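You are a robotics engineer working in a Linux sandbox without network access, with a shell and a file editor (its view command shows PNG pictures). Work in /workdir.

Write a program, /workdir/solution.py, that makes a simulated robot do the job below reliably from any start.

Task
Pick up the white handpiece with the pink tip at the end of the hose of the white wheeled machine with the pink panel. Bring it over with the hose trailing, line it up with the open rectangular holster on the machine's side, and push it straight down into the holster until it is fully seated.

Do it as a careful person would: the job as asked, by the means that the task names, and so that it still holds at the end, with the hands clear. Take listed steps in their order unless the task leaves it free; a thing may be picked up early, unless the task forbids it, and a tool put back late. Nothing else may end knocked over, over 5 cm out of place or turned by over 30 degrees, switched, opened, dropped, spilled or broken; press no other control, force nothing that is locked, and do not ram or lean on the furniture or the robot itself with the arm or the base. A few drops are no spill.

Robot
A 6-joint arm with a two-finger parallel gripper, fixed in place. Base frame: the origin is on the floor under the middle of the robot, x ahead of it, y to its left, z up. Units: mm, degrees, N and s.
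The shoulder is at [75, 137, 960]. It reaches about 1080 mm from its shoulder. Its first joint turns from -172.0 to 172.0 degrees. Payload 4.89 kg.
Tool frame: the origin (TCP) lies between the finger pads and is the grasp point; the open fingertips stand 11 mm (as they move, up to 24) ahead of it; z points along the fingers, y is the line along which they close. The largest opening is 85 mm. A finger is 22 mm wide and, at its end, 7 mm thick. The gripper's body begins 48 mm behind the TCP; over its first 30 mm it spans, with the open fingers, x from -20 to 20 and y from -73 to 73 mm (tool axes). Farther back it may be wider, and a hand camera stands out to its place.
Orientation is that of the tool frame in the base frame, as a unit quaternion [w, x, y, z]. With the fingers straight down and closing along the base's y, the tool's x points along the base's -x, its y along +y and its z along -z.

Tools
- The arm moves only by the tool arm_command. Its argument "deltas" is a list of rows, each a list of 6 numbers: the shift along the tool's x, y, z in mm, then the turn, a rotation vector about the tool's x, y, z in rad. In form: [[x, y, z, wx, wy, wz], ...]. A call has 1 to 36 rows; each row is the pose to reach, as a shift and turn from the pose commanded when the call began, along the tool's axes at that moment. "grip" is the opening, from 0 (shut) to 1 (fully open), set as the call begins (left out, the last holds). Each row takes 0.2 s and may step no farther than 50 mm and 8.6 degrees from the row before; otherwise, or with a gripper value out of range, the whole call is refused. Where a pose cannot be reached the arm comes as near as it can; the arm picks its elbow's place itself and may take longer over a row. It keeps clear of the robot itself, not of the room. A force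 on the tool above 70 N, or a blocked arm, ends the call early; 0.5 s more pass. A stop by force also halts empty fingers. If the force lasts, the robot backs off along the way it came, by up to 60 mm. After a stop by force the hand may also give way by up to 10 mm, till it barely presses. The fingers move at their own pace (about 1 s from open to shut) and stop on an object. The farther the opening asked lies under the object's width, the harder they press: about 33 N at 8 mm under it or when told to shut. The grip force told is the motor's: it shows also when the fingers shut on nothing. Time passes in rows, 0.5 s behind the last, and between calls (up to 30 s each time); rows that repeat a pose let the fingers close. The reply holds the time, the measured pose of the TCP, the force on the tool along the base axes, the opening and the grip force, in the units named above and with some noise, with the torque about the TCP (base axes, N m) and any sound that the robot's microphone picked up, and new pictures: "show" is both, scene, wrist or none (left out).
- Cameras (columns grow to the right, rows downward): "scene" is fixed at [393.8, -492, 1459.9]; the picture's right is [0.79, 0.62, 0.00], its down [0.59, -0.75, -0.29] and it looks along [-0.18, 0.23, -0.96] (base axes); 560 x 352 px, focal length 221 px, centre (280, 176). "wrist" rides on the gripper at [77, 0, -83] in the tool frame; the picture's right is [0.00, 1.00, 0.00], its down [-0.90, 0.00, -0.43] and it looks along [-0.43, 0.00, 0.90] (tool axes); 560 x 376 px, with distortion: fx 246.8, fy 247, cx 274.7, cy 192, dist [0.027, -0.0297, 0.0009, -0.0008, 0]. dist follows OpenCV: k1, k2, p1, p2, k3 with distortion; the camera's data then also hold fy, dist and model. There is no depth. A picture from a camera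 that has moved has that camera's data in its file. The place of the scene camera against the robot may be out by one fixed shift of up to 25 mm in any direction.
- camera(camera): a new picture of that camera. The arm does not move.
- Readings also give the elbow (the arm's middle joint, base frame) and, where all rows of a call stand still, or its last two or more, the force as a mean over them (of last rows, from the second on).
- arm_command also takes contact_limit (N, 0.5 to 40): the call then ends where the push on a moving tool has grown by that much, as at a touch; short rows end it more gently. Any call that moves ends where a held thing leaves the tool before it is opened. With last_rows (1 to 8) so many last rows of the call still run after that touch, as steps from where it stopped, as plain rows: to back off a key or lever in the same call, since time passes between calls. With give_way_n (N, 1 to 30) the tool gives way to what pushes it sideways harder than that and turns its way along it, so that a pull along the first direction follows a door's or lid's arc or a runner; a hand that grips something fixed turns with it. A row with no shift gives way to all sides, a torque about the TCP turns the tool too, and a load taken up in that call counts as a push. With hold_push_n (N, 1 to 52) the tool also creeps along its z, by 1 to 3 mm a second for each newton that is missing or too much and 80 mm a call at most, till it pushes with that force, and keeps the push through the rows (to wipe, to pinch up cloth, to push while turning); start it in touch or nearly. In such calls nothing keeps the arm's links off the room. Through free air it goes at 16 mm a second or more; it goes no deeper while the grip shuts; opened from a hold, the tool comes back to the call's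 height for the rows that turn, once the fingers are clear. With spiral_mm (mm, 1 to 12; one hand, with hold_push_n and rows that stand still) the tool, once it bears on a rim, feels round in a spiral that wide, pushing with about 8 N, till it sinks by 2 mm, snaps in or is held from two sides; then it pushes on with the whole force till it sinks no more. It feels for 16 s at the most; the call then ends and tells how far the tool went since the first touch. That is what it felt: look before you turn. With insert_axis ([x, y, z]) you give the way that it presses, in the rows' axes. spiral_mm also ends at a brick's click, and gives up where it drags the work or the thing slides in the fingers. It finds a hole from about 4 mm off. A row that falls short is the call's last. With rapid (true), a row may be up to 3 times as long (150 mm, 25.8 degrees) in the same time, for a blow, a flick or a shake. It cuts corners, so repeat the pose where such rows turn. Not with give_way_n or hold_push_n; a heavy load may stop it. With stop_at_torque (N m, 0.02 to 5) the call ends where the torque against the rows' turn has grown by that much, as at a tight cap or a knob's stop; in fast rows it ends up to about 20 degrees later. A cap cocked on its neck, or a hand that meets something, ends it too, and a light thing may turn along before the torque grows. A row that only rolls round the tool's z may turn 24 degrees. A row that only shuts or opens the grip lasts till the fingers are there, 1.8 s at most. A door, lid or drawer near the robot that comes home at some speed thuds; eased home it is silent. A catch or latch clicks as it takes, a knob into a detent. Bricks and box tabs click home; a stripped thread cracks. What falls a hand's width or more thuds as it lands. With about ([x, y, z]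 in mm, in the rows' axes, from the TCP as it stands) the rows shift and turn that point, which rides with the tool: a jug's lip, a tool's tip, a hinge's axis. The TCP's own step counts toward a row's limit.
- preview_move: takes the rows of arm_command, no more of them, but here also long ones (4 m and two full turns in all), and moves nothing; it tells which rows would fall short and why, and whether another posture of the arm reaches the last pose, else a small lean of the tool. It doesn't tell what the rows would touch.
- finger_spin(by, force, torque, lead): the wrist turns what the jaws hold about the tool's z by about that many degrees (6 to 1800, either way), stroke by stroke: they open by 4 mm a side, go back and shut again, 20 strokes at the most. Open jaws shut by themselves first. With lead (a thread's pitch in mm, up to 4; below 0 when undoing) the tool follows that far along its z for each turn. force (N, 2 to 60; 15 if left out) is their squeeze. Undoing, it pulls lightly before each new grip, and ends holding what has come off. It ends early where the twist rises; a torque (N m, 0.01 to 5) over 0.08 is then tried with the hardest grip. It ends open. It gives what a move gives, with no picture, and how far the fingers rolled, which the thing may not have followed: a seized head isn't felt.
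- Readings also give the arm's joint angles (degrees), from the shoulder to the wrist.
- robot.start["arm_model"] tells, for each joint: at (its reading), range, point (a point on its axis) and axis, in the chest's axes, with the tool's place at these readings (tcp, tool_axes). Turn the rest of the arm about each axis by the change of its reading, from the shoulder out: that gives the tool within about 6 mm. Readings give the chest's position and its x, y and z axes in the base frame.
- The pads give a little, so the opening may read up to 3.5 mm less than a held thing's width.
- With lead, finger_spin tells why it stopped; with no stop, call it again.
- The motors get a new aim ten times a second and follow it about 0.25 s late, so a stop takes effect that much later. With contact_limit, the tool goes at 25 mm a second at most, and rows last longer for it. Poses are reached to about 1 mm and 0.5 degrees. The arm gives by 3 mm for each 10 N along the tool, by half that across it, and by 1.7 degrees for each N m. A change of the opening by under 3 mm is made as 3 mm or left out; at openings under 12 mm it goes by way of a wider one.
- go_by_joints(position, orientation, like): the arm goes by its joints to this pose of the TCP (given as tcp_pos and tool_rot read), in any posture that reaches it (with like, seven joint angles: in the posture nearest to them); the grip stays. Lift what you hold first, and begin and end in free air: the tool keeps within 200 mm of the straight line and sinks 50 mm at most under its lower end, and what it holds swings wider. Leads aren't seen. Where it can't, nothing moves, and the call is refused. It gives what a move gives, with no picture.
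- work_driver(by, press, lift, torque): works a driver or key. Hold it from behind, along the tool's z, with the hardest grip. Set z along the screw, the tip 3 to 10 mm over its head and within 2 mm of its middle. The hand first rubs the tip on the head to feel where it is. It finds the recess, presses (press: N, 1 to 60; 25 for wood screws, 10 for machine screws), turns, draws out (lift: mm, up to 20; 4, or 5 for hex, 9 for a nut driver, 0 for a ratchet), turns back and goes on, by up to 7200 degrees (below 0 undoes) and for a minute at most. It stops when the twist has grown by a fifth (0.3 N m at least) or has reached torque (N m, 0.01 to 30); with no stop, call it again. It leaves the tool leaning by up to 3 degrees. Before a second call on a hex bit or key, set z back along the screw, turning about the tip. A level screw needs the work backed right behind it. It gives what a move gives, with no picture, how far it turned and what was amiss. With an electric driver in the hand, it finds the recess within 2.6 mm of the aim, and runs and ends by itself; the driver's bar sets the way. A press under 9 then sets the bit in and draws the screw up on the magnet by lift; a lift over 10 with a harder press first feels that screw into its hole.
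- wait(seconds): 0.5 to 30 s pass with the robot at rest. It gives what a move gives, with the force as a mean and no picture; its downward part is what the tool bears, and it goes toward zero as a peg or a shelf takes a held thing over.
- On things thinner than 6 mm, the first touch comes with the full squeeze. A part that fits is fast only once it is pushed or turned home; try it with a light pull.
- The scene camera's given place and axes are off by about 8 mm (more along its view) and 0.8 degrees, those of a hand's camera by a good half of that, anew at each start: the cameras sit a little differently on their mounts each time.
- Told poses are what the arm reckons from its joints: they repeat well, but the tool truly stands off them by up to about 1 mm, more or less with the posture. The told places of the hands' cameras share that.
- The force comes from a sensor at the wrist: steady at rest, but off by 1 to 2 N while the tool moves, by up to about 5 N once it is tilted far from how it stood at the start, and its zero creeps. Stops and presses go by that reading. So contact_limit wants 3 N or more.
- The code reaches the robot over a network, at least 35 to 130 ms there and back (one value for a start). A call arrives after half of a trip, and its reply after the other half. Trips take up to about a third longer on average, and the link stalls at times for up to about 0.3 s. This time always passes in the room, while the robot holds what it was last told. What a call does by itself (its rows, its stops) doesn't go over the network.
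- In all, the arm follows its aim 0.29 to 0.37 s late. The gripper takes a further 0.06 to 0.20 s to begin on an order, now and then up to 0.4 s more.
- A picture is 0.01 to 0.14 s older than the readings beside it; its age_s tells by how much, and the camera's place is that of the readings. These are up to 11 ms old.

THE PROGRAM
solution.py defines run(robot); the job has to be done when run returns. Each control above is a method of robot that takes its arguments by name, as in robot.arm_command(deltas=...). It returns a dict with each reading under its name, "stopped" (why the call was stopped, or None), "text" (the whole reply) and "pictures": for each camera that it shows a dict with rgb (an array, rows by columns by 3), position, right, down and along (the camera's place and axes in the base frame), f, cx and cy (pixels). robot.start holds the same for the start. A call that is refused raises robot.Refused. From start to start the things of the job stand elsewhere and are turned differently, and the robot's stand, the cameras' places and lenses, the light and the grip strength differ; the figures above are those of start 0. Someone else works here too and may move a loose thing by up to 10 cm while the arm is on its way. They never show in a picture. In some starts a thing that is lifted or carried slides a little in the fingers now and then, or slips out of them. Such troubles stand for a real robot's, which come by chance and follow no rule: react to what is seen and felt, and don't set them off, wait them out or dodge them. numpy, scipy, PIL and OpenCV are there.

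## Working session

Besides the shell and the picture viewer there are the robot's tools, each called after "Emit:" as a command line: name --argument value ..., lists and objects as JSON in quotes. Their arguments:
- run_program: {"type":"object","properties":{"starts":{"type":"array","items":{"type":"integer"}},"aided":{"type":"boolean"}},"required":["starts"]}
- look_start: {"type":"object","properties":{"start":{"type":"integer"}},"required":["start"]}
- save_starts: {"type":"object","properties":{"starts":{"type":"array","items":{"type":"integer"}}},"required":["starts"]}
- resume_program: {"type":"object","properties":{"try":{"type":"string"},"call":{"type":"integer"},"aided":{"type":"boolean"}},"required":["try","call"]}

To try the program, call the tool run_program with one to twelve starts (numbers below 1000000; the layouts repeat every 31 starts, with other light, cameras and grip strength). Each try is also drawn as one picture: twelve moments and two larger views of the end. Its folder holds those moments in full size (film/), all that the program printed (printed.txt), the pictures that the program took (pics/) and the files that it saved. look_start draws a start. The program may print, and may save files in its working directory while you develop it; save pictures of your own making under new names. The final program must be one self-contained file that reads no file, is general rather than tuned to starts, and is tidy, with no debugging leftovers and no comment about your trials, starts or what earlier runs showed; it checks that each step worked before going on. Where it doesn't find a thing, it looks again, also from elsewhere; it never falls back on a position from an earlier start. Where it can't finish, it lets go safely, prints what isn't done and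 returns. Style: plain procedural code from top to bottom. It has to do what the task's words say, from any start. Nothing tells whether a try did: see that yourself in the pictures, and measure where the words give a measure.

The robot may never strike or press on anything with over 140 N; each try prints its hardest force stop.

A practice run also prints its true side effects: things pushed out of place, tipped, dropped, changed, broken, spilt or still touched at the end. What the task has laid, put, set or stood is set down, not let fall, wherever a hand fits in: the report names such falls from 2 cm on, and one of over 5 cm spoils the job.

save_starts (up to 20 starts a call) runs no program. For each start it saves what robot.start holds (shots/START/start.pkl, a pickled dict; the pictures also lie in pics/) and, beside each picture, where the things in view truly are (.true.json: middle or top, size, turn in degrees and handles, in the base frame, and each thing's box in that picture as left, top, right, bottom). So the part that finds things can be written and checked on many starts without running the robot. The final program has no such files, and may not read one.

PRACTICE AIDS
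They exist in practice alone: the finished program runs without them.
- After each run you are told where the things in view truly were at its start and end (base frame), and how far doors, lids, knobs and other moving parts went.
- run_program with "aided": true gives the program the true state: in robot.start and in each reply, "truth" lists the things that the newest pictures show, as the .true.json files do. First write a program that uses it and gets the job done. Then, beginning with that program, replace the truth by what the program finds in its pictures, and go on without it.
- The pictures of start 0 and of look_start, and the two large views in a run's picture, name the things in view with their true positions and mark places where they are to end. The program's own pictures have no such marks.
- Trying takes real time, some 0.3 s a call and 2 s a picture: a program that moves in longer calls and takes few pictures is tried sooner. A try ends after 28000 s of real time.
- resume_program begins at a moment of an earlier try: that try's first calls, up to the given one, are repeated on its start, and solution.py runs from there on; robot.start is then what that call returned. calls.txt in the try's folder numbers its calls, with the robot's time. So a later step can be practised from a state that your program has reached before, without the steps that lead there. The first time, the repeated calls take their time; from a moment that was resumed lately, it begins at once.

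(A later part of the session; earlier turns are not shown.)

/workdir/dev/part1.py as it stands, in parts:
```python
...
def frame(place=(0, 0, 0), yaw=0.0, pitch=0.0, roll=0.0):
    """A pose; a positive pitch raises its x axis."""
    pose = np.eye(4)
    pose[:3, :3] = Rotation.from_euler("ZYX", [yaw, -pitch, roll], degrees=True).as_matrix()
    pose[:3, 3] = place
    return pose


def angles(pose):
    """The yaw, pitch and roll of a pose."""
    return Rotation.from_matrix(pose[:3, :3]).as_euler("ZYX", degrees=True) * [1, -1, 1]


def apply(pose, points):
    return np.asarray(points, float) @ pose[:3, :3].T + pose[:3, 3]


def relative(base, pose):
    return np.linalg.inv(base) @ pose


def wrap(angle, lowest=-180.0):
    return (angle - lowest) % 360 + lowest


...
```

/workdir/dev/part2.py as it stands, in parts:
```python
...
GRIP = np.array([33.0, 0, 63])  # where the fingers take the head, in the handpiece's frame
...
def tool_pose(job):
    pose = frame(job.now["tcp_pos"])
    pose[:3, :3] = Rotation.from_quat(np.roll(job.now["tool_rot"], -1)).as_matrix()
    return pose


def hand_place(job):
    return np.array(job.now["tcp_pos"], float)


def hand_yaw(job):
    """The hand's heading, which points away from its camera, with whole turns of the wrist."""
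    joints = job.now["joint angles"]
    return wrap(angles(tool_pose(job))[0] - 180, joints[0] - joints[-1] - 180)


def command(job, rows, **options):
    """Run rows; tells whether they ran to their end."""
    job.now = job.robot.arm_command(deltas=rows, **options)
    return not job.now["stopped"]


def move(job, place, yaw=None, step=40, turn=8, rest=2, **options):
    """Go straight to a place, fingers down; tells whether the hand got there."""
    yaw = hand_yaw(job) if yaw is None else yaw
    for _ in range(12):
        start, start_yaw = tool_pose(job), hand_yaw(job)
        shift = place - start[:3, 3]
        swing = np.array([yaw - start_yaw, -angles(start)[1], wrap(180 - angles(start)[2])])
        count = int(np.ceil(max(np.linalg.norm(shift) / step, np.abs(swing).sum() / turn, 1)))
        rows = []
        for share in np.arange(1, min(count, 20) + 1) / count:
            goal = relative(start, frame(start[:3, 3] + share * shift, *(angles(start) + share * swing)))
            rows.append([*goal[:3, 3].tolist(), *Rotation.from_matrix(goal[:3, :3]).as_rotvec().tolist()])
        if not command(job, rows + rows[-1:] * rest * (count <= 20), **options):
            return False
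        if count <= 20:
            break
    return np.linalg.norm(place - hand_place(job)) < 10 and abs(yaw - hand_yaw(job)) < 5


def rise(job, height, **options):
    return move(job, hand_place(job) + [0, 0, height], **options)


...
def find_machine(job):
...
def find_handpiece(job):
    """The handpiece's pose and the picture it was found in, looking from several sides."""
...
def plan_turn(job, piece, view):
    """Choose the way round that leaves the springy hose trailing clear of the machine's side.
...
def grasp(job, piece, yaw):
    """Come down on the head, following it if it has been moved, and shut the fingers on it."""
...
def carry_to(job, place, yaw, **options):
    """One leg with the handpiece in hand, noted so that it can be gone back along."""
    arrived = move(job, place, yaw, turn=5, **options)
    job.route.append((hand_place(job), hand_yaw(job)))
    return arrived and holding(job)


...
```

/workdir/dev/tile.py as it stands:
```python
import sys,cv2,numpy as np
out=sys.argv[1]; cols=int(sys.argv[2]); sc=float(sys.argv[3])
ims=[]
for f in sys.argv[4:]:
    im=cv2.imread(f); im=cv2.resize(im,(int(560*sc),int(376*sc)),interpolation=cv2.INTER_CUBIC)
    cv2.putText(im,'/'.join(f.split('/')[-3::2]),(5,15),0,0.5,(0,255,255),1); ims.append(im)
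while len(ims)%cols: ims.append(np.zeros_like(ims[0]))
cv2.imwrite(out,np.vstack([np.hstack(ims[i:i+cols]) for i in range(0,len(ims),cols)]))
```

```bash
cd /workdir && for s in 9 10; do echo == $s; sed -n '/> push_home/,$p' runs/021_start$s/out.txt | grep -v 'follow_m\|^ *> '| cut -c1-130; done; echo == 17;  sed -n '/> grasp/,$p' runs/021_start17/out.txt | grep -v 'follow_m\|^ *> '| cut -c1-150; tail -4 runs/021_start18/out.txt
```

```text
== 9
  #37 t70 [33.5 -0.3 58.7] y-179 F[-7.9  2.8 42.2] T[36 14 57] w50.4  
  #38 t73 [31.1  0.2 60.3] y-179 F[-1.1  0.2  6.9] T[-25  25  36] w50.0  
< push_home True 
  #39 t75 [31.6  0.8 61.4] y-179 F[0.5 2.3 2.2] T[-5  2  1] w55.2  
  #40 t77 [30.9  0.9 61. ] y-179 F[0.8 2.3 1.6] T[-4  5  0] w62.8  
  #41 t79 [31.3 -0.1 70.7] y-180 F[ 0.1  0.6 -0.2] T[-9  0 -1] w62.4  
  #42 t81 [31.4 -0.  70.7] y-180 F[-0.1  0.8 -0.2] T[-12  -3  -1] w72.5  
  #43 t84 [ 30.9   0.6 201.4] y-180 F[-0.6  0.1 -0.4] T[ -4 -11   0] w72.5  
  #44 t86 [ 30.9   0.6 201.4] y-180 F[-0.7 -0.  -0.7] T[ -1 -11  -1] w85.3  
< release None 
  #45 t88 [ 10.5  -0.4 204.5] y-180 F[-0.1  0.4  0.3] T[-11   4  -2] w85.3  
  #46 look hp[ 0.4 -0.7 57. ] yaw 5 tilt 6 up[3 5] holster[ 0.4 -0.7]
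  #47 t90 [-80.1   0.8 206. ] y-180 F[-0.1  0.2  0.1] T[-5  3 -2] w85.3  
  #48 look hp[ 0.4 -0.7 57. ] yaw 5 tilt 6 up[3 5] holster[ 0.4 -0.7]
< look_in_holster pose[-0.9 -1.7 57.2][ 4.8 -3.4 -5.2] 
  #49 t93 [-81.1   0.  206. ] y-180 F[0.5 0.4 0.3] T[-5  2 -3] w0.0  
  #50 t94 [-55.2  -6.  181.7] y-180 F[-0.2  0.   0. ] T[ -2 -20  -1] w0.0  
  #51 t98 [-55.1  -5.8 101.1] y-180 F[-0.6  0.1  0.7] T[ -2 -11  -1] w0.0  
  #52 t101 [-54.6  -5.9  80.9] y-180 F[-0.2  0.5  2.1] T[-11   7  -3] w0.0 stopped in row 10: the force on the tool changed by as 
    #53 t105 [-53.1  -8.2  75. ] y-180 F[-3.9 -1.6 44.5] T[ 0 32  8] w0.0  
    #54 t108 [-54.3  -5.6  78.2] y-180 F[ 0.1 -1.4 11.3] T[-10 -13  -1] w0.0  
  < push_home True 
  #55 t111 [-54.7  -5.2  87.4] y-180 F[-0.1  0.4 -0.3] T[-5 -3 -1] w0.0  
  #56 t114 [-55.4  -5.  197.7] y-180 F[-0.3  0.3  0.2] T[-4 -3 -1] w0.0  
  #57 t116 [-55.4  -5.1 197.7] y-180 F[-0.2  0.3  0.1] T[-4 -7 -1] w84.8  
< press_down True 
  #58 t118 [ 10.4   0.3 205.1] y-180 F[0.1 0.4 0.3] T[-8 -9  0] w84.8  
  #59 look hp[-3.6  2.5 52. ] yaw 5 tilt 6 up[-1  6] holster[-0.6  3.5]
  #60 t120 [-79.2   0.1 204.9] y-180 F[-0.2 -0.2 -0.1] T[5 9 0] w84.8  
  #61 look hp[-3.6  2.5 52. ] yaw 5 tilt 6 up[-1  6] holster[-0.6  3.5]
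< look_in_holster pose[-3.1 -1.2 53.7][ 5.1  1.4 -5.8] 
== 10
  #32 t58 [37.4 -1.2 60.3] y-6 F[-6.7  1.4 41.8] T[-2 35 64] w49.9  
  #33 t61 [35.5 -0.1 60.4] y-6 F[-0.8 -1.8  3.3] T[-24  36  46] w49.9  
< push_home True 
  #34 t64 [36.   0.1 61.3] y-6 F[0.1 0.6 0.3] T[ 4 -1  0] w54.7  
  #35 t66 [36.4 -0.3 60.8] y-6 F[-0.2  0.6  0.6] T[-1 -6  4] w62.1  
  #36 t68 [35.6 -0.  71.3] y-6 F[-0.3 -0.3 -0.4] T[ 6 -4 -1] w62.1  
  #37 t70 [35.6 -0.  71.4] y-6 F[-0.1 -0.2 -0.1] T[ 5  0 -2] w72.0  
  #38 t74 [ 35.8  -0.1 201. ] y-6 F[-0.8  0.  -0. ] T[ 0 -5 -1] w72.0  
  #39 t76 [ 35.6  -1.2 200.9] y-6 F[-0.4 -0.   0.1] T[-4 -4 -2] w84.9  
< release None 
  #40 t77 [ -9.7   0.5 205.4] y-6 F[-0.4 -0.3  0.2] T[3 2 0] w84.9  
  #41 look hp[ 5.2  0.1 52. ] yaw 4 tilt 5 up[-1  5] holster[2.1 0.8]
  #42 t79 [ 79.8  -0.1 204.7] y-6 F[-0.1  0.1  0.1] T[ -4 -10   0] w84.9  
  #43 look hp[ 5.2  0.1 52. ] yaw 4 tilt 5 up[-1  5] holster[2.1 0.8]
< look_in_holster pose[ 2.9 -1.2 51.3][ 4.9  0.9 -6.1] 
  #44 t83 [ 78.6   0.4 204.7] y-6 F[-0.6 -0.1 -0.3] T[ -1 -10  -1] w0.0  
  #45 t84 [ 79.    0.4 271.6] y-6 F[-0.8 -0.1 -0.4] T[  2 -13  -1] w0.0  
  #46 t86 [-52.3  -4.9 220.6] y-6 F[ 0.6  0.1 -0.3] T[-1  8  0] w0.0  
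  #47 t87 [-51.7  -4.9 171.2] y-7 F[ 0.  -0.6  0.1] T[7 2 1] w0.0  
  #48 t91 [-52.2  -5.6  91.3] y-7 F[-0.2 -0.1  0.2] T[ 1 -2  0] w0.0  
  #49 t94 [-51.7  -6.   78.2] y-7 F[-1.1  0.2  1.6] T[ 1 -1  1] w0.0 stopped in row 8: the force on the tool changed by as much as
    #50 t98 [-50.2  -9.8  76.1] y-7 F[-3.5 -3.7 45.2] T[-7 35 14] w0.0  
    #51 t101 [-51.1  -5.5  78.2] y-7 F[ 0.9 -2.2 11.7] T[ 15 -12  -2] w0.0  
  < push_home True 
  #52 t104 [-52.1  -5.   88.5] y-7 F[-0.  -0.8 -0.4] T[12 -1 -1] w0.0  
  #53 t107 [-52.5  -5.2 198.5] y-7 F[-0.2 -0.3 -0.5] T[5 2 0] w0.0  
  #54 t110 [-52.5  -5.2 198.5] y-7 F[ 0.2 -0.2 -0.7] T[ 5  1 -1] w84.9  
< press_down True 
  #55 t111 [ -9.8  -0.1 205.3] y-6 F[-0.   0.  -0.1] T[ 1 -7 -1] w84.9  
  #56 look hp[ 4.9  1.7 52. ] yaw 5 tilt 5 up[-1  5] holster[1.8 2.4]
  #57 t113 [ 80.5   0.2 204.3] y-6 F[ 0.3 -0.3 -0.1] T[ 3 -5  0] w84.9  
  #58 look hp[ 4.9  1.7 52. ] yaw 5 tilt 5 up[-1  5] holster[1.8 2.4]
< look_in_holster pose[ 3.  -1.  51.5][ 5.2  0.9 -5.6] 
== 17
  #10 t19 [  90.  -261.4   76.1] y-17 F[-0.7 -0.3  0.4] T[ 4  0 -2] w85.2  
  #11 look hp[ 118.8 -275.5  -67. ] yaw 156 tilt 0 up[0 0] holster[-1.  -0.6]
  #12 t21 [  89.2 -262.7    6.2] y-18 F[-0.5 -0.3  0.3] T[ 5  0 -1] w85.2  
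  #13 look hp[ 118.8 -275.5  -67. ] yaw 156 tilt 0 up[0 0] holster[-1.  -0.6]
  #14 t25 [  89.5 -261.7  -54.1] y-17 F[-0.1  0.1  0.7] T[-1 -1  0] w85.2  
  #15 t28 [  89.4 -261.9  -53.8] y-17 F[-0.3  0.1  1. ] T[ 1 -6  0] w50.0  
  #16 look hp[ 118.8 -275.5  -67. ] yaw 156 tilt 0 holster[-1.  -0.6]
  < find_in_hand pose[ 119.5 -275.   -66.6][155.9  -0.1   0.4] 
< grasp True 
  #17 t30 [  89.3 -261.2   -9.7] y-17 F[-0.4 -0.4 -5.6] T[  2 -13   2] w50.4  
  #18 t32 [  49.7 -242.3   -8.4] y-56 F[ 3.4 -1.  -5.4] T[  3 -44  40] w50.0  
  #19 t35 [  17.9 -238.5   -7.2] y-95 F[ 3.8 -0.9 -2.6] T[-1 -2 48] w50.0  
  #20 t38 [  31.7 -245.9   -8.2] y-132 F[-0.9 13.6  0.5] T[115 -28 168] w54.0  
  #21 t40 [  40.6 -265.    -9.4] y-160 F[0.4 0.4 0.6] T[-8  5 -1] w16.0 stopped in row 6: the held thing left the tool; the commanded pose is  
< carry False 
    #22 t43 [  40.5 -265.2   -9.5] y-160 F[-0.  -0.9  0.7] T[-6  6 -2] w54.8  
    #23 t45 [  40.5 -265.2   -9.5] y-160 F[ 0.2 -0.2  0.6] T[ 2  8 -1] w62.0  
    #24 t46 [  40.7 -264.6    2.6] y-160 F[ 0.3 -0.3  0.1] T[ 4  4 -4] w62.0  
    #25 t48 [  40.7 -264.6    2.7] y-160 F[ 0.4 -0.2  0.4] T[ 4  3 -4] w72.0  
    #26 t52 [  40.8 -265.4  132.4] y-160 F[0.5 0.4 0.6] T[-8 10 -3] w72.0  
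    #27 t54 [  40.8 -265.5  132.4] y-160 F[0.6 0.4 0.5] T[-5  9 -2] w84.8  
  < release None 
< put_back None 
  #28 t56 [  40.9 -265.5  271.3] y-160 F[0.5 0.1 0.2] T[-3  7 -1] w84.8  
  #29 t61 [   2.3 -222.2  251.6] y-1 F[-0.5 -0.2  0.4] T[ 3 -7 -3] w84.8  
  #30 t62 [   0.1 -219.9  249.3] y7 F[-0.5  0.   0.4] T[ 2 -7 -4] w84.8  
  #31 look hp[ 119.3 -247.4  -67. ] yaw 150 tilt 0 up[0 0] holster[-1.  -0.6]
< find_handpiece pose[ 118.9 -247.8  -66.1][149.5  -0.    0. ]  
< plan_turn -23.344246420913095 flip 180 end -180
  #32 t64 [  90.  -230.1  221.4] y-23 F[ 0.3 -0.7  0.9] T[ 7  5 -4] w84.8  
  #33 t66 [  90.5 -232.    76.9] y-23 F[-0.4 -0.2  0.5] T[ 5 -3 -2] w84.8  
  #34 look hp[ 119.3 -247.4  -67. ] yaw 150 tilt 0 up[0 0] holster[-1.  -0.6]
  #35 t68 [  91.4 -231.     5. ] y-23 F[-0.5 -0.4  0.3] T[ 7  1 -2] w84.8  
  #36 look hp[ 119.3 -247.4  -67. ] yaw 150 tilt 0 up[0 0] holster[-1.  -0.6]
  #37 t71 [  91.7 -230.9  -53.7] y-23 F[-0.2 -0.7  0.7] T[10 -4 -2] w84.8  
  #38 t74 [  91.6 -231.3  -53.4] y-23 F[-0.4 -0.3  1.1] T[ 4 -3 -3] w50.0  
  #39 look hp[ 119.3 -247.4  -67. ] yaw 150 tilt 0 holster[-1.  -0.6]
  < find_in_hand pose[ 119.8 -247.8  -66.4][149.9  -0.1   0.6] 
< grasp True 
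  #40 t76 [  91.3 -231.1   -8.5] y-22 F[-0.1 -0.3 -5.9] T[ 12 -18   4] w50.0  
  #41 t80 [  52.6 -228.1   -8.3] y-60 F[ 0.6 -0.8 -4.5] T[-10   9  16] w53.6  
  #42 t83 [  18.2 -237.3   -8.2] y-98 F[ 4.1  0.2 -3.7] T[ 0 -9 41] w53.6  
  #43 t86 [  36.4 -249.9   -7. ] y-135 F[ 3.1  2.9 -2.5] T[  9 -20  37] w53.6  
  #44 t88 [  42.9 -270.8   -7.7] y-173 F[ 1.   3.3 -1.6] T[-1  8 44] w53.6  
  #45 t91 [  42.8 -270.1  155.5] y-173 F[-0.9  1.  -6.3] T[11  6 35] w53.6  
  #46 t94 [  39.8 -135.3  157.7] y-173 F[ 0.  -1.6 -5.7] T[-22  22  47] w53.6  
  #47 t96 [ 33.9   0.3 159. ] y-173 F[-0.1 -2.9 -4. ] T[-55  35  46] w53.6  
< carry True 
  #48 look hp[  1.6  -3.9 125. ] yaw 8 tilt 11 holster[-1.  -0.6]
  < find_in_hand pose[  2.   -1.7 127.2][ 6.  10.   1.1] 
  #49 t102 [ 22.7   0.6 136. ] y-173 F[ 0.5 -3.3 -3.8] T[-62  47  47] w53.2  
  #50 look hp[ -8.8  -3.2 102. ] yaw 8 tilt 12 holster[-0.4 -0.2]
  < find_in_hand pose[ -9.4  -1.6 104. ][ 6.3 10.5  1.8] 
  #51 t103 [ 21.5  -0.7 136.7] y-173 F[ 0.3 -3.4 -3.9] T[-59  45  47] w53.2  
  #52 t106 [22.3  0.  98.7] y-173 F[ 1.3 -4.3 -1.1] T[-61  40  44] w52.8  
  #53 t108 [29.5  0.  85.2] y-173 F[ 0.2 -4.4 -2. ] T[-59  46  57] w51.6  
  #54 t110 [37.1  0.7 77.6] y-173 F[-3.4 -2.3  8.8] T[-76  42  55] w50.8  
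  #55 look hp[ 2.3 -0.6 50. ] yaw 3 tilt 0 holster[-0.5  0.8]
  < find_in_hand pose[ 2.9 -2.5 52.8][ 3.6 -0.5 -0.4] 
< insert True 
  #56 t118 [39.9  0.6 60.3] y-172 F[-4.7 -0.6 37.2] T[-20  15  73] w51.2  
  #57 t120 [37.1  1.4 61.4] y-173 F[ 0.7 -3.1  5.8] T[-40  25  59] w51.2  
< push_home True 
  #58 t123 [37.3  1.5 61.4] y-173 F[ 0.7 -0.4  0.3] T[ 2  8 -2] w55.6  
  #59 t125 [37.2  1.1 61.4] y-173 F[ 0.4 -1.7  0.7] T[-4  8 -3] w62.4  
  #60 t126 [37.2  1.2 72.3] y-173 F[0.4 0.3 0.1] T[-4  6 -3] w62.8  
  #61 t128 [37.1  1.2 72.2] y-173 F[0.4 0.5 0.5] T[-8  7 -3] w72.8  
  #62 t132 [ 37.    1.4 202.6] y-173 F[0.7 0.  0.3] T[ 3 14 -3] w72.8  
  #63 t134 [ 37.    1.4 202.6] y-173 F[0.8 0.1 0.3] T[ 1 13 -4] w85.2  
< release None 
  #64 t136 [ 10.1  -0.4 204.2] y-173 F[0.2 0.3 0.3] T[ 1 10 -2] w85.2  
  #65 look hp[ 0.1 -2.3 53. ] yaw 5 tilt 2 up[2 1] holster[0.5 0.7]
  #66 t137 [-80.    0.1 205.5] y-173 F[0.1 0.3 0.4] T[-2 13 -2] w85.2  
  #67 look hp[ 0.1 -2.3 53. ] yaw 5 tilt 2 up[2 1] holster[0.5 0.7]
< look_in_holster pose[-0.6 -3.5 52.7][ 5.5 -1.3 -2. ] 
  #68 t141 [-80.7  -0.6 205.5] y-173 F[0.9 0.3 0.6] T[-2 14 -1] w0.0  
  #69 t143 [-55.5  -8.6 174.7] y-173 F[0.8 0.  0.6] T[ 1  4 -2] w0.0  
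  #70 t147 [-55.   -8.8  95.6] y-173 F[0.5 0.4 0.7] T[-4  6 -1] w0.0  
  #71 t149 [-55.3  -8.6  75.9] y-173 F[0.5 0.1 1.6] T[-1  2 -2] w0.0 stopped in row 10: the force on the tool changed by as much as was ask 
    #72 t154 [-53.2 -10.   75.9] y-173 F[-4.4  3.3 45.9] T[ 6 38 18] w0.0  
    #73 t156 [-54.8  -8.9  75.9] y-173 F[ 1.4 -0.2 11.5] T[-5  7 -1] w0.0  
  < push_home True 
  #74 t160 [-55.1  -8.9  86.9] y-173 F[0.7 0.5 0.4] T[-8  9 -4] w0.0  
  #75 t162 [-55.1  -8.4 196.2] y-173 F[0.8 0.3 0.6] T[-4 16 -1] w0.0  
  #76 t165 [-55.1  -8.4 196.1] y-173 F[1.1 0.2 0.5] T[-4 17 -2] w85.2  
< press_down True 
  #77 t167 [ 10.2   0.8 205.5] y-173 F[1.2 0.5 0.7] T[-4 11 -2] w85.2  
  #78 look hp[ 1.1 -5.4 50. ] yaw 6 tilt 0 up[0 0] holster[ 1.6 -1.4]
  #79 t169 [-80.   -0.7 205.2] y-173 F[0.4 0.1 0.1] T[-3 16 -1] w85.2  
  #80 look hp[ 1.1 -5.4 50. ] yaw 6 tilt 0 up[0 0] holster[ 1.6 -1.4]
< look_in_holster pose[-1.5 -4.3 49.3][6.1 0.5 0.1] 
  #46 t90 [-80.3   0.2 205. ] y-183 F[-0.4 -0.4  0. ] T[10  4 -1] w84.8  
  #47 look hp[ 1.6 -4.2 52. ] yaw 6 tilt 1 up[1 0] holster[3.3 0.9]
  < follow_machine None M[ 649.7 -253.1] -3.4 mount[ 0.5  1.1 -3.2][-0.3 -0.   0.1]
< look_in_holster pose[-2.2 -4.3 50.9][ 5.2 -0.7 -1.4] 
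```

```bash
cd /workdir && ls runs/021_start17/film runs/021_start17/pics | tr '\n' ' '; python3 dev/tile.py /tmp/a.png 2 1.0 runs/021_start17/pics/000_scene.png $(ls runs/021_start17/pics/*wrist.png | sed -n '5p;9p') $(ls runs/021_start17/film/*.png | sed -n 4p)
```

```text
runs/021_start17/film: 00_0s.png 01_15s.png 02_35s.png 03_48s.png 04_61s.png 05_71s.png 06_88s.png 07_102s.png 08_118s.png 09_132s.png 10_160s.png 11_169s.png  runs/021_start17/pics: 000_scene.json 000_scene.png 000_wrist.json 000_wrist.png 002_wrist.json 002_wrist.png 005_wrist.json 005_wrist.png 007_wrist.json 007_wrist.png 011_wrist.json 011_wrist.png 013_wrist.json 013_wrist.png 016_wrist.json 016_wrist.png 020_wrist.json 020_wrist.png 040_wrist.json 040_wrist.png 044_wrist.json 044_wrist.png 046_wrist.json 046_wrist.png 050_wrist.json 050_wrist.png 063_wrist.json 063_wrist.png 066_wrist.json 066_wrist.png 072_wrist.json 072_wrist.png 085_wrist.json 085_wrist.png 087_wrist.json 087_wrist.png 101_wrist.json 101_wrist.png 104_wrist.json 104_wrist.png 
```

View /tmp/a.png

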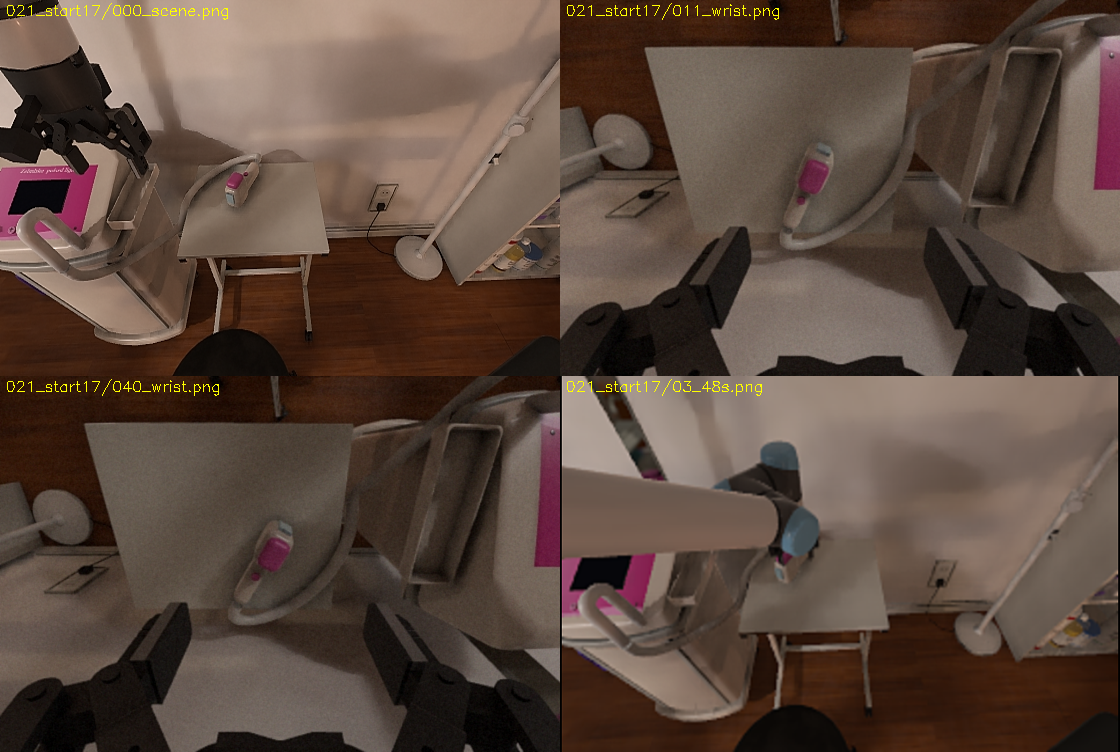

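```bash
cd /workdir && cat > dev/exp_turn.py <<'E'

RES=[]
def do_job(job):
    find_machine(job)
    piece, view = find_handpiece(job)
    if not grasp(job, piece, plan_turn(job, piece, view)): return 'grasp'
    start, start_yaw = job.route[0]
    end_yaw = angles(job.machine)[0] + job.end_yaw
    def to_grip(yaw): return apply(frame(yaw=yaw + job.flip), [GRIP[0], 0, 0])
    for h,x,y in PARAMS:
        job.route=job.route[:1]; n0=len(LOG); line=[]
        def note():
            r=job.now; m=frame(yaw=-hand_yaw(job)-job.flip); F=apply(m,r.get('mean force',r['wrist_force'])); T=apply(m,r['wrist_torque'])*100
            line.append('%d,%d,%d|%d,%d,%d|%.0f'%(*np.round(F),*T,r['gripper_width']))
        lifted=start+[0,0,h]
        ok=carry_to(job,lifted,start_yaw,step=15); note()
        middle=lifted-to_grip(start_yaw); beside=np.r_[apply(job.machine,(x,y,0))[:2],lifted[2]]
        legs=int(np.ceil(abs(end_yaw-start_yaw)/30))
        for share in np.arange(1,legs+1)/legs:
            yaw=start_yaw+share*(end_yaw-start_yaw)
            ok=ok and carry_to(job,middle+min(1,2*share)*(beside-middle)+to_grip(yaw),yaw,step=15); note()
        for p in ((x,y),(0,0)):
            ok=ok and carry_to(job, apply(job.machine, (*p, GRIP[2] + 95)) + to_grip(end_yaw), end_yaw, step=20); note()
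        RES.append('%s %s '%((h,x,y),ok)+'  '.join(line)); open('res.txt','w').write('\n'.join(RES)+'\n')
        if not ok: return 'lost'
        for place,yaw in job.route[:0:-1]: move(job,place,yaw,step=25,turn=7,rest=0)
        move(job,start,start_yaw,step=8,rest=0,contact_limit=10); move(job,start,start_yaw,step=3,rest=2)
PARAMS=[(190,10,-200),(120,10,-200),(120,10,-270),(80,-40,-200),(45,10,-200)]
E
cat dev/part1.py dev/part2.py dev/tail.py dev/exp_turn.py > solution.py
```

```text
(no output)
```

Emit:
run_program --starts '[0,1,9,17]' --aided true

```text
start 0: the program ran to its end; ended at 241 s after 117 calls; force stops 0; side effects: handpiece is still touched; picture: runs/022_start0/film.png
truly, at the start (base frame, mm): light pulse handpiece middle [666.0, -407.0, 712.0], turned 67.0 degrees; handpiece holster top [674.0, -191.0, 779.0], turned -90.0 degrees; light pulse machine plus button middle [575.0, 69.0, 789.0], slid to -0.0 (shut 0.0, open 4.0); light pulse machine minus button middle [575.0, 109.0, 789.0], slid to -0.0 (shut 0.0, open 4.0); light pulse machine ready button middle [575.0, -41.0, 789.0], slid to -0.0 (shut 0.0, open 4.0)
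truly, at the end (base frame, mm): light pulse handpiece middle [666.0, -407.0, 712.0], turned 67.0 degrees; handpiece holster top [674.0, -191.0, 779.0], turned -90.0 degrees; handpiece hose middle [713.0, -243.0, 671.0]; rolling side table middle [722.0, -502.0, 363.0], turned -90.0 degrees
truly, parts that move: light pulse machine plus button slides from 0 (shut) to 4 (open) mm: -0 at the start, -0 to -0 on the way, -0 at the end; light pulse machine minus button slides from 0 (shut) to 4 (open) mm: -0 at the start, -0 to -0 on the way, -0 at the end; light pulse machine ready button slides from 0 (shut) to 4 (open) mm: -0 at the start, -0 to -0 on the way, -0 at the end; handpiece trigger button slides from 0 (shut) to 4 (open) mm: -0 at the start, -0 to -0 on the way, -0 at the end; stool seat turns from 0 (shut) to 360 (open) degrees: -0 at the start, -0 to -0 on the way, -0 at the end
The handpiece is seated in its holster.

start 1: the program ran to its end; ended at 91 s after 42 calls; force stops 0; side effects: handpiece is still touched; picture: runs/022_start1/film.png
truly, at the start (base frame, mm): light pulse handpiece middle [665.0, -557.0, 712.0], turned 122.0 degrees; handpiece holster top [641.0, -258.0, 779.0], turned -96.0 degrees
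truly, at the end (base frame, mm): light pulse handpiece middle [659.0, -559.0, 798.0], turned 121.0 degrees; handpiece holster top [641.0, -258.0, 779.0], turned -96.0 degrees; handpiece hose middle [574.0, -327.0, 688.0]; rolling side table middle [657.0, -577.0, 363.0], turned -95.0 degrees
truly, parts that move: light pulse machine plus button slides from 0 (shut) to 4 (open) mm: -0 at the start, -0 to -0 on the way, -0 at the end; light pulse machine minus button slides from 0 (shut) to 4 (open) mm: -0 at the start, -0 to -0 on the way, -0 at the end; light pulse machine ready button slides from 0 (shut) to 4 (open) mm: -0 at the start, -0 to -0 on the way, -0 at the end; handpiece trigger button slides from 0 (shut) to 4 (open) mm: -0 at the start, -0 to -0 on the way, -0 at the end
Not done: lost.

start 9: the program ran to its end; ended at 88 s after 45 calls; force stops 0; side effects: handpiece is still touched; picture: runs/022_start9/film.png
truly, at the start (base frame, mm): light pulse handpiece middle [762.0, -381.0, 712.0], turned 126.0 degrees; handpiece holster top [640.0, -158.0, 779.0], turned -90.0 degrees; light pulse machine plus button middle [540.0, 101.0, 789.0], slid to -0.0 (shut 0.0, open 4.0); light pulse machine minus button middle [540.0, 141.0, 789.0], slid to -0.0 (shut 0.0, open 4.0); handpiece hose middle [652.0, -163.0, 616.0]
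truly, at the end (base frame, mm): light pulse handpiece middle [763.0, -378.0, 802.0], turned 126.0 degrees; handpiece holster top [640.0, -158.0, 779.0], turned -90.0 degrees; handpiece hose middle [662.0, -168.0, 660.0]; rolling side table middle [692.0, -481.0, 363.0], turned -88.0 degrees
truly, parts that move: light pulse machine plus button slides from 0 (shut) to 4 (open) mm: -0 at the start, -0 to -0 on the way, -0 at the end; light pulse machine minus button slides from 0 (shut) to 4 (open) mm: -0 at the start, -0 to -0 on the way, -0 at the end; light pulse machine ready button slides from 0 (shut) to 4 (open) mm: -0 at the start, -0 to -0 on the way, -0 at the end; handpiece trigger button slides from 0 (shut) to 4 (open) mm: -0 at the start, -0 to -0 on the way, -0 at the end
Not done: lost.

start 17: the program ran to its end; ended at 30 s after 17 calls; force stops 0; side effects: none; picture: runs/022_start17/film.png
truly, at the start (base frame, mm): light pulse handpiece middle [825.0, -344.0, 712.0], turned 73.0 degrees; handpiece holster top [672.0, -86.0, 779.0], turned -83.0 degrees; handpiece hose middle [733.0, -171.0, 675.0]
truly, at the end (base frame, mm): light pulse handpiece middle [824.0, -324.0, 712.0], turned 72.0 degrees; handpiece holster top [672.0, -86.0, 779.0], turned -83.0 degrees; handpiece trigger button middle [840.0, -329.0, 717.0], slid to -0.0 (shut 0.0, open 4.0); handpiece hose middle [730.0, -164.0, 672.0]; rolling side table middle [758.0, -388.0, 363.0], turned -83.0 degrees
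truly, parts that move: light pulse machine plus button slides from 0 (shut) to 4 (open) mm: -0 at the start, -0 to -0 on the way, -0 at the end; light pulse machine minus button slides from 0 (shut) to 4 (open) mm: -0 at the start, -0 to -0 on the way, -0 at the end; light pulse machine ready button slides from 0 (shut) to 4 (open) mm: -0 at the start, -0 to -0 on the way, -0 at the end; handpiece trigger button slides from 0 (shut) to 4 (open) mm: -0 at the start, -0 to -0 on the way, -0 at the end
Not done: lost.
```

```bash
cd /workdir && for d in runs/022_*; do echo $d; cat $d/res.txt; done
```

```text
runs/022_start0
(190, 10, -200) True 1,0,-7|15,-39,12|50  2,1,-8|14,-61,25|50  2,2,-8|34,-73,21|50  2,3,-7|40,-72,12|50  1,3,-7|51,-56,6|50  0,3,-7|42,-40,8|50  -1,2,-6|36,-16,15|50  -1,1,-7|46,-23,12|50  -1,-1,-7|2,-18,40|50
(120, 10, -200) True 1,0,-7|9,-40,10|50  2,1,-7|6,-46,25|50  2,2,-7|9,-64,27|50  2,3,-6|23,-61,19|50  1,3,-6|36,-49,11|50  0,3,-6|36,-30,10|50  -1,2,-6|30,-19,16|50  -1,2,-7|43,-24,13|50  0,-1,-7|4,-15,41|50
(120, 10, -270) True 1,0,-7|11,-42,10|50  3,1,-6|-2,-43,31|50  4,2,-6|9,-79,36|50  4,4,-6|39,-87,19|50  2,5,-6|59,-64,3|50  0,4,-5|64,-41,-2|50  -1,3,-5|53,-3,7|50  -1,2,-7|72,-20,2|50  0,-1,-7|4,-8,39|50
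(80, -40, -200) True 1,0,-7|1,-33,7|50  1,1,-7|-2,-48,24|50  2,1,-6|0,-58,30|50  2,2,-6|15,-63,26|50  1,3,-6|18,-50,15|50  1,3,-6|29,-40,11|50  -1,2,-6|31,-30,14|50  0,1,-7|41,-34,11|50  0,-2,-7|15,-27,37|50
(45, 10, -200) True 1,0,-6|0,-19,11|50  2,1,-6|-5,-41,35|50  3,2,-6|-7,-48,33|50  3,3,-6|17,-48,20|50  1,3,-5|26,-50,10|50  0,3,-5|30,-35,7|50  -1,3,-5|29,-24,12|50  -1,1,-7|44,-38,7|50  0,-2,-7|13,-23,40|50
runs/022_start1
(190, 10, -200) True -1,-3,-10|1,-76,49|50  2,-4,-11|-7,-123,94|50  4,-3,-10|-7,-131,90|50  5,-1,-9|13,-104,69|50  5,0,-9|23,-101,61|50  6,2,-9|47,-110,51|50  4,4,-8|59,-83,36|50  2,4,-7|73,-26,35|50  0,3,-6|38,9,48|50  0,3,-7|46,5,44|50  -1,0,-6|16,37,40|50
(120, 10, -200) False 1,-2,-7|-4,-39,34|50  1,-2,-7|-4,-39,34|50  1,-2,-7|-4,-39,34|50  1,-2,-7|-4,-39,34|50  1,-2,-7|-4,-39,34|50  1,-2,-7|-4,-39,34|50  1,-2,-7|-4,-39,34|50  1,-2,-7|-4,-39,34|50  1,-2,-7|-4,-39,34|50  1,-2,-7|-4,-39,34|50  1,-2,-7|-4,-39,34|50
runs/022_start17
(190, 10, -200) False 0,0,1|0,-3,-2|0  0,0,1|0,-3,-2|0  0,0,1|0,-3,-2|0  0,0,1|0,-3,-2|0  0,0,1|0,-3,-2|0  0,0,1|0,-3,-2|0  0,0,1|0,-3,-2|0  0,0,1|0,-3,-2|0  0,0,1|0,-3,-2|0
runs/022_start9
(190, 10, -200) True 0,-1,-7|14,-37,14|50  1,-1,-8|11,-53,28|50  2,-1,-8|9,-74,47|50  3,-1,-8|-4,-72,63|50  5,-1,-7|-2,-82,65|50  4,1,-6|-3,-75,54|50  4,3,-6|19,-79,44|50  2,3,-6|19,-56,34|50  1,3,-6|12,-31,40|50  0,3,-6|27,-37,40|50  -1,0,-4|-46,34,51|50
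(120, 10, -200) False 0,-1,-7|9,-35,12|50  0,-1,-7|9,-35,12|50  0,-1,-7|9,-35,12|50  0,-1,-7|9,-35,12|50  0,-1,-7|9,-35,12|50  0,-1,-7|9,-35,12|50  0,-1,-7|9,-35,12|50  0,-1,-7|9,-35,12|50  0,-1,-7|9,-35,12|50  0,-1,-7|9,-35,12|50  0,-1,-7|9,-35,12|50
```

```bash
cd /workdir; ls runs | tail -4; for s in 1 9; do tail -4 runs/022_start$s/out.txt | cut -c1-200; python3 -c "
import pickle
L=pickle.load(open('runs/022_start$s/log.pkl','rb')); print(L[-1]['stopped'])"; done; tail -4 runs/022_start17/out.txt | cut -c1-200; python3 -c "
import pickle
L=pickle.load(open('runs/022_start17/log.pkl','rb')); print(L[-1]['text'])"
```

```text
022_start0
022_start1
022_start17
022_start9
#39 t78 [  28.2 -313.8  136.4] y32 F[-0.8 -1.4 -7.1] T[ 12 -21   4] w50.0  
#40 t85 [  27.7 -314.1  -20.6] y33 F[ 2.7 -1.4 -0.8] T[-15   5  48] w50.0 stopped in row 20: the force on the tool changed by as much as was ask 
#41 t89 [  30.3 -315.1  -40.7] y32 F[ 2.5 -7.8 23.6] T[-25   0  93] w50.4  
#42 t91 [  27.7 -312.7   51.2] y31 F[ 1.1 -2.  -7.2] T[ -5 -39  34] w50.0  
None
#42 t81 [  91.3 -242.4  -21.8] y36 F[ 0.2 -1.9 -1.5] T[-7 28 30] w50.0  
#43 t83 [  92.2 -243.   -38.3] y35 F[ 0.4 -0.9 -2. ] T[ 3 19  9] w50.0 stopped in row 4: the force on the tool changed by as much as was aske 
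#44 t85 [  93.3 -243.5  -39. ] y36 F[ 4.9 -4.3 26.2] T[-19  -1  -3] w50.0  
#45 t88 [  91.7 -241.7   51.4] y36 F[ 0.2 -0.8 -6.9] T[ 10 -36  12] w50.0  
None
  #16 look hp[ 119.  -275.5  -67. ] yaw 156 tilt 0 holster[-0.9 -0.5]
  < find_in_hand pose[ 119.3 -275.5  -67.1][155.8  -0.1   0.3] 
< grasp True 
#17 t30 [  90.  -262.6   57.7] y-17 F[-0.3  0.1  0.6] T[ 0 -3 -2] w0.0 stopped in row 8: the held thing left the tool; the commanded pose is  
clock: 30.0
tcp_pos: [794.6, -334.8, 836.7]
tool_rot: [0.002, 0.152, 0.988, -0.002]
wrist_force: [0.3, -0.2, 0.6]
wrist_torque: [0.01, 0.03, -0.02]
gripper_width: 0.0
gripper_force: 1.0
joint angles: [-34.0, 51.3, 0.0, 60.9, 112.5, 90.1, -16.6]
elbow: [338.9, -180.0, 1225.9]
joints allow a turn about the tool's z of: [190.0, -150.0]
chest position: [0.1, -0.0, 960.0]
chest axes: [[1.0, 0.0, 0.0], [0.0, 1.0, 0.0], [0.0, 0.0, 1.0]]
stopped in row 8: the held thing left the tool; the commanded pose is now the measured one
```

```bash
cd /workdir && python3 - <<'E'
s=open('dev/part2.py').read()
a=s[s.index('def move(job'):s.index('def rise(job')]
b='''def move(job, place, yaw=None, step=40, turn=8, rest=2, **options):
    """Go straight to a place, fingers down; tells whether the hand got there."""
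    yaw = hand_yaw(job) if yaw is None else yaw
    for _ in range(6):
        start = tool_pose(job)
        shift = place - start[:3, 3]
        swing = np.array([yaw - hand_yaw(job), -angles(start)[1], wrap(180 - angles(start)[2])])
        count = int(np.ceil(max(np.linalg.norm(shift) / step, np.abs(swing).sum() / turn, 1)))
        rows = []
        for share in np.arange(1, min(count, 20) + 1) / count:
            goal = relative(start, frame(start[:3, 3] + share * shift, *(angles(start) + share * swing)))
            rows.append([*goal[:3, 3].tolist(), *Rotation.from_matrix(goal[:3, :3]).as_rotvec().tolist()])
        if not command(job, rows + rows[-1:] * rest * (count <= 20), **options):
            return False
        if count <= 20 and np.linalg.norm(place - hand_place(job)) < 8 and abs(yaw - hand_yaw(job)) < 5:
            return True
    return False


'''
s=s.replace(a,b)
open('dev/part2.py','w').write(s)
s=open('dev/exp_turn.py').read()
s=s.replace("        move(job,start,start_yaw,step=8,rest=0,contact_limit=10); move(job,start,start_yaw,step=3,rest=2)\n","        move(job,start+[0,0,45],start_yaw,step=12)\n")
s=s.replace("PARAMS=[(190,10,-200),(120,10,-200),(120,10,-270),(80,-40,-200),(45,10,-200)]","PARAMS=[(80,-30,-190),(120,-30,-190),(80,10,-190),(45,-30,-190)]")
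s=s.replace("        ok=carry_to(job,lifted,start_yaw,step=15); note()\n        middle=lifted-to_grip(start_yaw)","        ok=carry_to(job,lifted,start_yaw,step=15); note()\n        middle=lifted-to_grip(start_yaw)")
s=s.replace("legs=int(np.ceil(abs(end_yaw-start_yaw)/30))","legs=int(np.ceil(abs(end_yaw-start_yaw)/36))")
open('dev/exp_turn.py','w').write(s)
E
cat dev/part1.py dev/part2.py dev/tail.py dev/exp_turn.py > solution.py
```

```text
(no output)
```

Emit:
run_program --starts '[1,9,17,18,7,12]'

```text
start 1: the program ran to its end; ended at 216 s after 101 calls; force stops 0; side effects: handpiece is still touched; picture: runs/023_start1/film.png
truly, at the start (base frame, mm): light pulse handpiece middle [665.0, -557.0, 712.0], turned 122.0 degrees; handpiece holster top [641.0, -258.0, 779.0], turned -96.0 degrees
truly, at the end (base frame, mm): light pulse handpiece middle [667.0, -555.0, 741.0], turned 122.0 degrees; handpiece holster top [641.0, -258.0, 779.0], turned -96.0 degrees; rolling side table middle [658.0, -587.0, 363.0], turned -94.0 degrees; handpiece hose middle [575.0, -323.0, 672.0]
truly, parts that move: light pulse machine plus button slides from 0 (shut) to 4 (open) mm: -0 at the start, -0 to -0 on the way, -0 at the end; light pulse machine minus button slides from 0 (shut) to 4 (open) mm: -0 at the start, -0 to -0 on the way, -0 at the end; light pulse machine ready button slides from 0 (shut) to 4 (open) mm: -0 at the start, -0 to -0 on the way, -0 at the end; handpiece trigger button slides from 0 (shut) to 4 (open) mm: -0 at the start, -0 to -0 on the way, -0 at the end
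The handpiece is seated in its holster.

start 9: the program ran to its end; ended at 201 s after 96 calls; force stops 0; side effects: handpiece on the floor; side table was pushed out of place; handpiece was dropped, not set down; handpiece was not pressed home; picture: runs/023_start9/film.png
truly, at the start (base frame, mm): light pulse handpiece middle [762.0, -381.0, 712.0], turned 126.0 degrees; handpiece holster top [640.0, -158.0, 779.0], turned -90.0 degrees; light pulse machine plus button middle [540.0, 101.0, 789.0], slid to -0.0 (shut 0.0, open 4.0); light pulse machine minus button middle [540.0, 141.0, 789.0], slid to -0.0 (shut 0.0, open 4.0); handpiece hose middle [652.0, -163.0, 616.0]
truly, at the end (base frame, mm): light pulse handpiece middle [386.0, -148.0, 40.0], turned -48.0 degrees; handpiece holster top [640.0, -158.0, 779.0], turned -90.0 degrees; rolling side table middle [749.0, -570.0, 363.0], turned -74.0 degrees
truly, parts that move: light pulse machine plus button slides from 0 (shut) to 4 (open) mm: -0 at the start, -0 to -0 on the way, -0 at the end; light pulse machine minus button slides from 0 (shut) to 4 (open) mm: -0 at the start, -0 to -0 on the way, -0 at the end; light pulse machine ready button slides from 0 (shut) to 4 (open) mm: -0 at the start, -0 to -0 on the way, -0 at the end; handpiece trigger button slides from 0 (shut) to 4 (open) mm: -0 at the start, -0 to -0 on the way, -0 at the end
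The handpiece is seated in its holster.

start 17: the program ran to its end; ended at 176 s after 84 calls; force stops 0; side effects: handpiece is still touched; picture: runs/023_start17/film.png
truly, at the start (base frame, mm): light pulse handpiece middle [825.0, -344.0, 712.0], turned 73.0 degrees; handpiece holster top [672.0, -86.0, 779.0], turned -83.0 degrees; handpiece hose middle [733.0, -171.0, 675.0]
truly, at the end (base frame, mm): light pulse handpiece middle [828.0, -345.0, 731.0], turned 73.0 degrees; handpiece holster top [672.0, -86.0, 779.0], turned -83.0 degrees; handpiece hose middle [731.0, -171.0, 675.0]; rolling side table middle [758.0, -389.0, 363.0], turned -83.0 degrees
truly, parts that move: light pulse machine plus button slides from 0 (shut) to 4 (open) mm: -0 at the start, -0 to -0 on the way, -0 at the end; light pulse machine minus button slides from 0 (shut) to 4 (open) mm: -0 at the start, -0 to -0 on the way, -0 at the end; light pulse machine ready button slides from 0 (shut) to 4 (open) mm: -0 at the start, -0 to -0 on the way, -0 at the end; handpiece trigger button slides from 0 (shut) to 4 (open) mm: -0 at the start, -0 to -0 on the way, -0 at the end
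The handpiece is seated in its holster.

start 18: the program ran to its end; ended at 84 s after 41 calls; force stops 0; side effects: handpiece is still touched; picture: runs/023_start18/film.png
truly, at the start (base frame, mm): light pulse handpiece middle [741.0, -521.0, 712.0], turned 139.0 degrees; handpiece holster top [649.0, -252.0, 779.0], turned -94.0 degrees; charging dock middle [-3007.0, -311.0, 894.0], turned -83.0 degrees; handpiece hose middle [620.0, -267.0, 622.0]
truly, at the end (base frame, mm): light pulse handpiece middle [630.0, -523.0, 772.0], turned 104.0 degrees; handpiece holster top [649.0, -252.0, 779.0], turned -94.0 degrees; charging dock middle [-3007.0, -311.0, 894.0], turned -83.0 degrees; rolling side table middle [790.0, -599.0, 363.0], turned -94.0 degrees; handpiece hose middle [491.0, -302.0, 596.0]
truly, parts that move: light pulse machine minus button slides from 0 (shut) to 4 (open) mm: -0 at the start, -0 to -0 on the way, -0 at the end; light pulse machine ready button slides from 0 (shut) to 4 (open) mm: -0 at the start, -0 to -0 on the way, -0 at the end; light pulse machine plus button slides from 0 (shut) to 4 (open) mm: -0 at the start, -0 to -0 on the way, -0 at the end; handpiece trigger button slides from 0 (shut) to 4 (open) mm: -0 at the start, -0 to -0 on the way, -0 at the end
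Not done: lost.

start 7: the program ran to its end; ended at 155 s after 77 calls; force stops 0; side effects: handpiece is still touched; picture: runs/023_start7/film.png
truly, at the start (base frame, mm): light pulse handpiece middle [784.0, -362.0, 712.0], turned -18.0 degrees; handpiece holster top [739.0, -99.0, 779.0], turned -85.0 degrees; light pulse machine minus button middle [614.0, 191.0, 789.0], slid to -0.0 (shut 0.0, open 4.0); light pulse machine plus button middle [618.0, 151.0, 789.0], slid to -0.0 (shut 0.0, open 4.0); light pulse machine ready button middle [627.0, 41.0, 789.0], slid to -0.0 (shut 0.0, open 4.0)
truly, at the end (base frame, mm): light pulse handpiece middle [784.0, -362.0, 750.0], turned -18.0 degrees; handpiece holster top [739.0, -99.0, 779.0], turned -85.0 degrees; rolling side table middle [813.0, -405.0, 363.0], turned -85.0 degrees; handpiece hose middle [598.0, -265.0, 634.0]
truly, parts that move: light pulse machine minus button slides from 0 (shut) to 4 (open) mm: -0 at the start, -0 to -0 on the way, -0 at the end; light pulse machine plus button slides from 0 (shut) to 4 (open) mm: -0 at the start, -0 to -0 on the way, -0 at the end; light pulse machine ready button slides from 0 (shut) to 4 (open) mm: -0 at the start, -0 to -0 on the way, -0 at the end; handpiece trigger button slides from 0 (shut) to 4 (open) mm: -0 at the start, -0 to -0 on the way, -0 at the end
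The handpiece is seated in its holster.

start 12: the program ran to its end; ended at 145 s after 72 calls; force stops 0; side effects: handpiece is still touched; picture: runs/023_start12/film.png
truly, at the start (base frame, mm): light pulse handpiece middle [715.0, -531.0, 712.0], turned 8.0 degrees; handpiece holster top [652.0, -207.0, 779.0], turned -89.0 degrees; handpiece hose middle [550.0, -421.0, 675.0]
truly, at the end (base frame, mm): light pulse handpiece middle [715.0, -533.0, 737.0], turned 8.0 degrees; handpiece holster top [652.0, -207.0, 779.0], turned -89.0 degrees; handpiece hose middle [550.0, -420.0, 678.0]; rolling side table middle [708.0, -517.0, 363.0], turned -89.0 degrees
truly, parts that move: light pulse machine minus button slides from 0 (shut) to 4 (open) mm: -0 at the start, -0 to -0 on the way, -0 at the end; light pulse machine ready button slides from 0 (shut) to 4 (open) mm: -0 at the start, -0 to -0 on the way, -0 at the end; light pulse machine plus button slides from 0 (shut) to 4 (open) mm: -0 at the start, -0 to -0 on the way, -0 at the end; handpiece trigger button slides from 0 (shut) to 4 (open) mm: -0 at the start, -0 to -0 on the way, -0 at the end
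The handpiece is seated in its holster.
```

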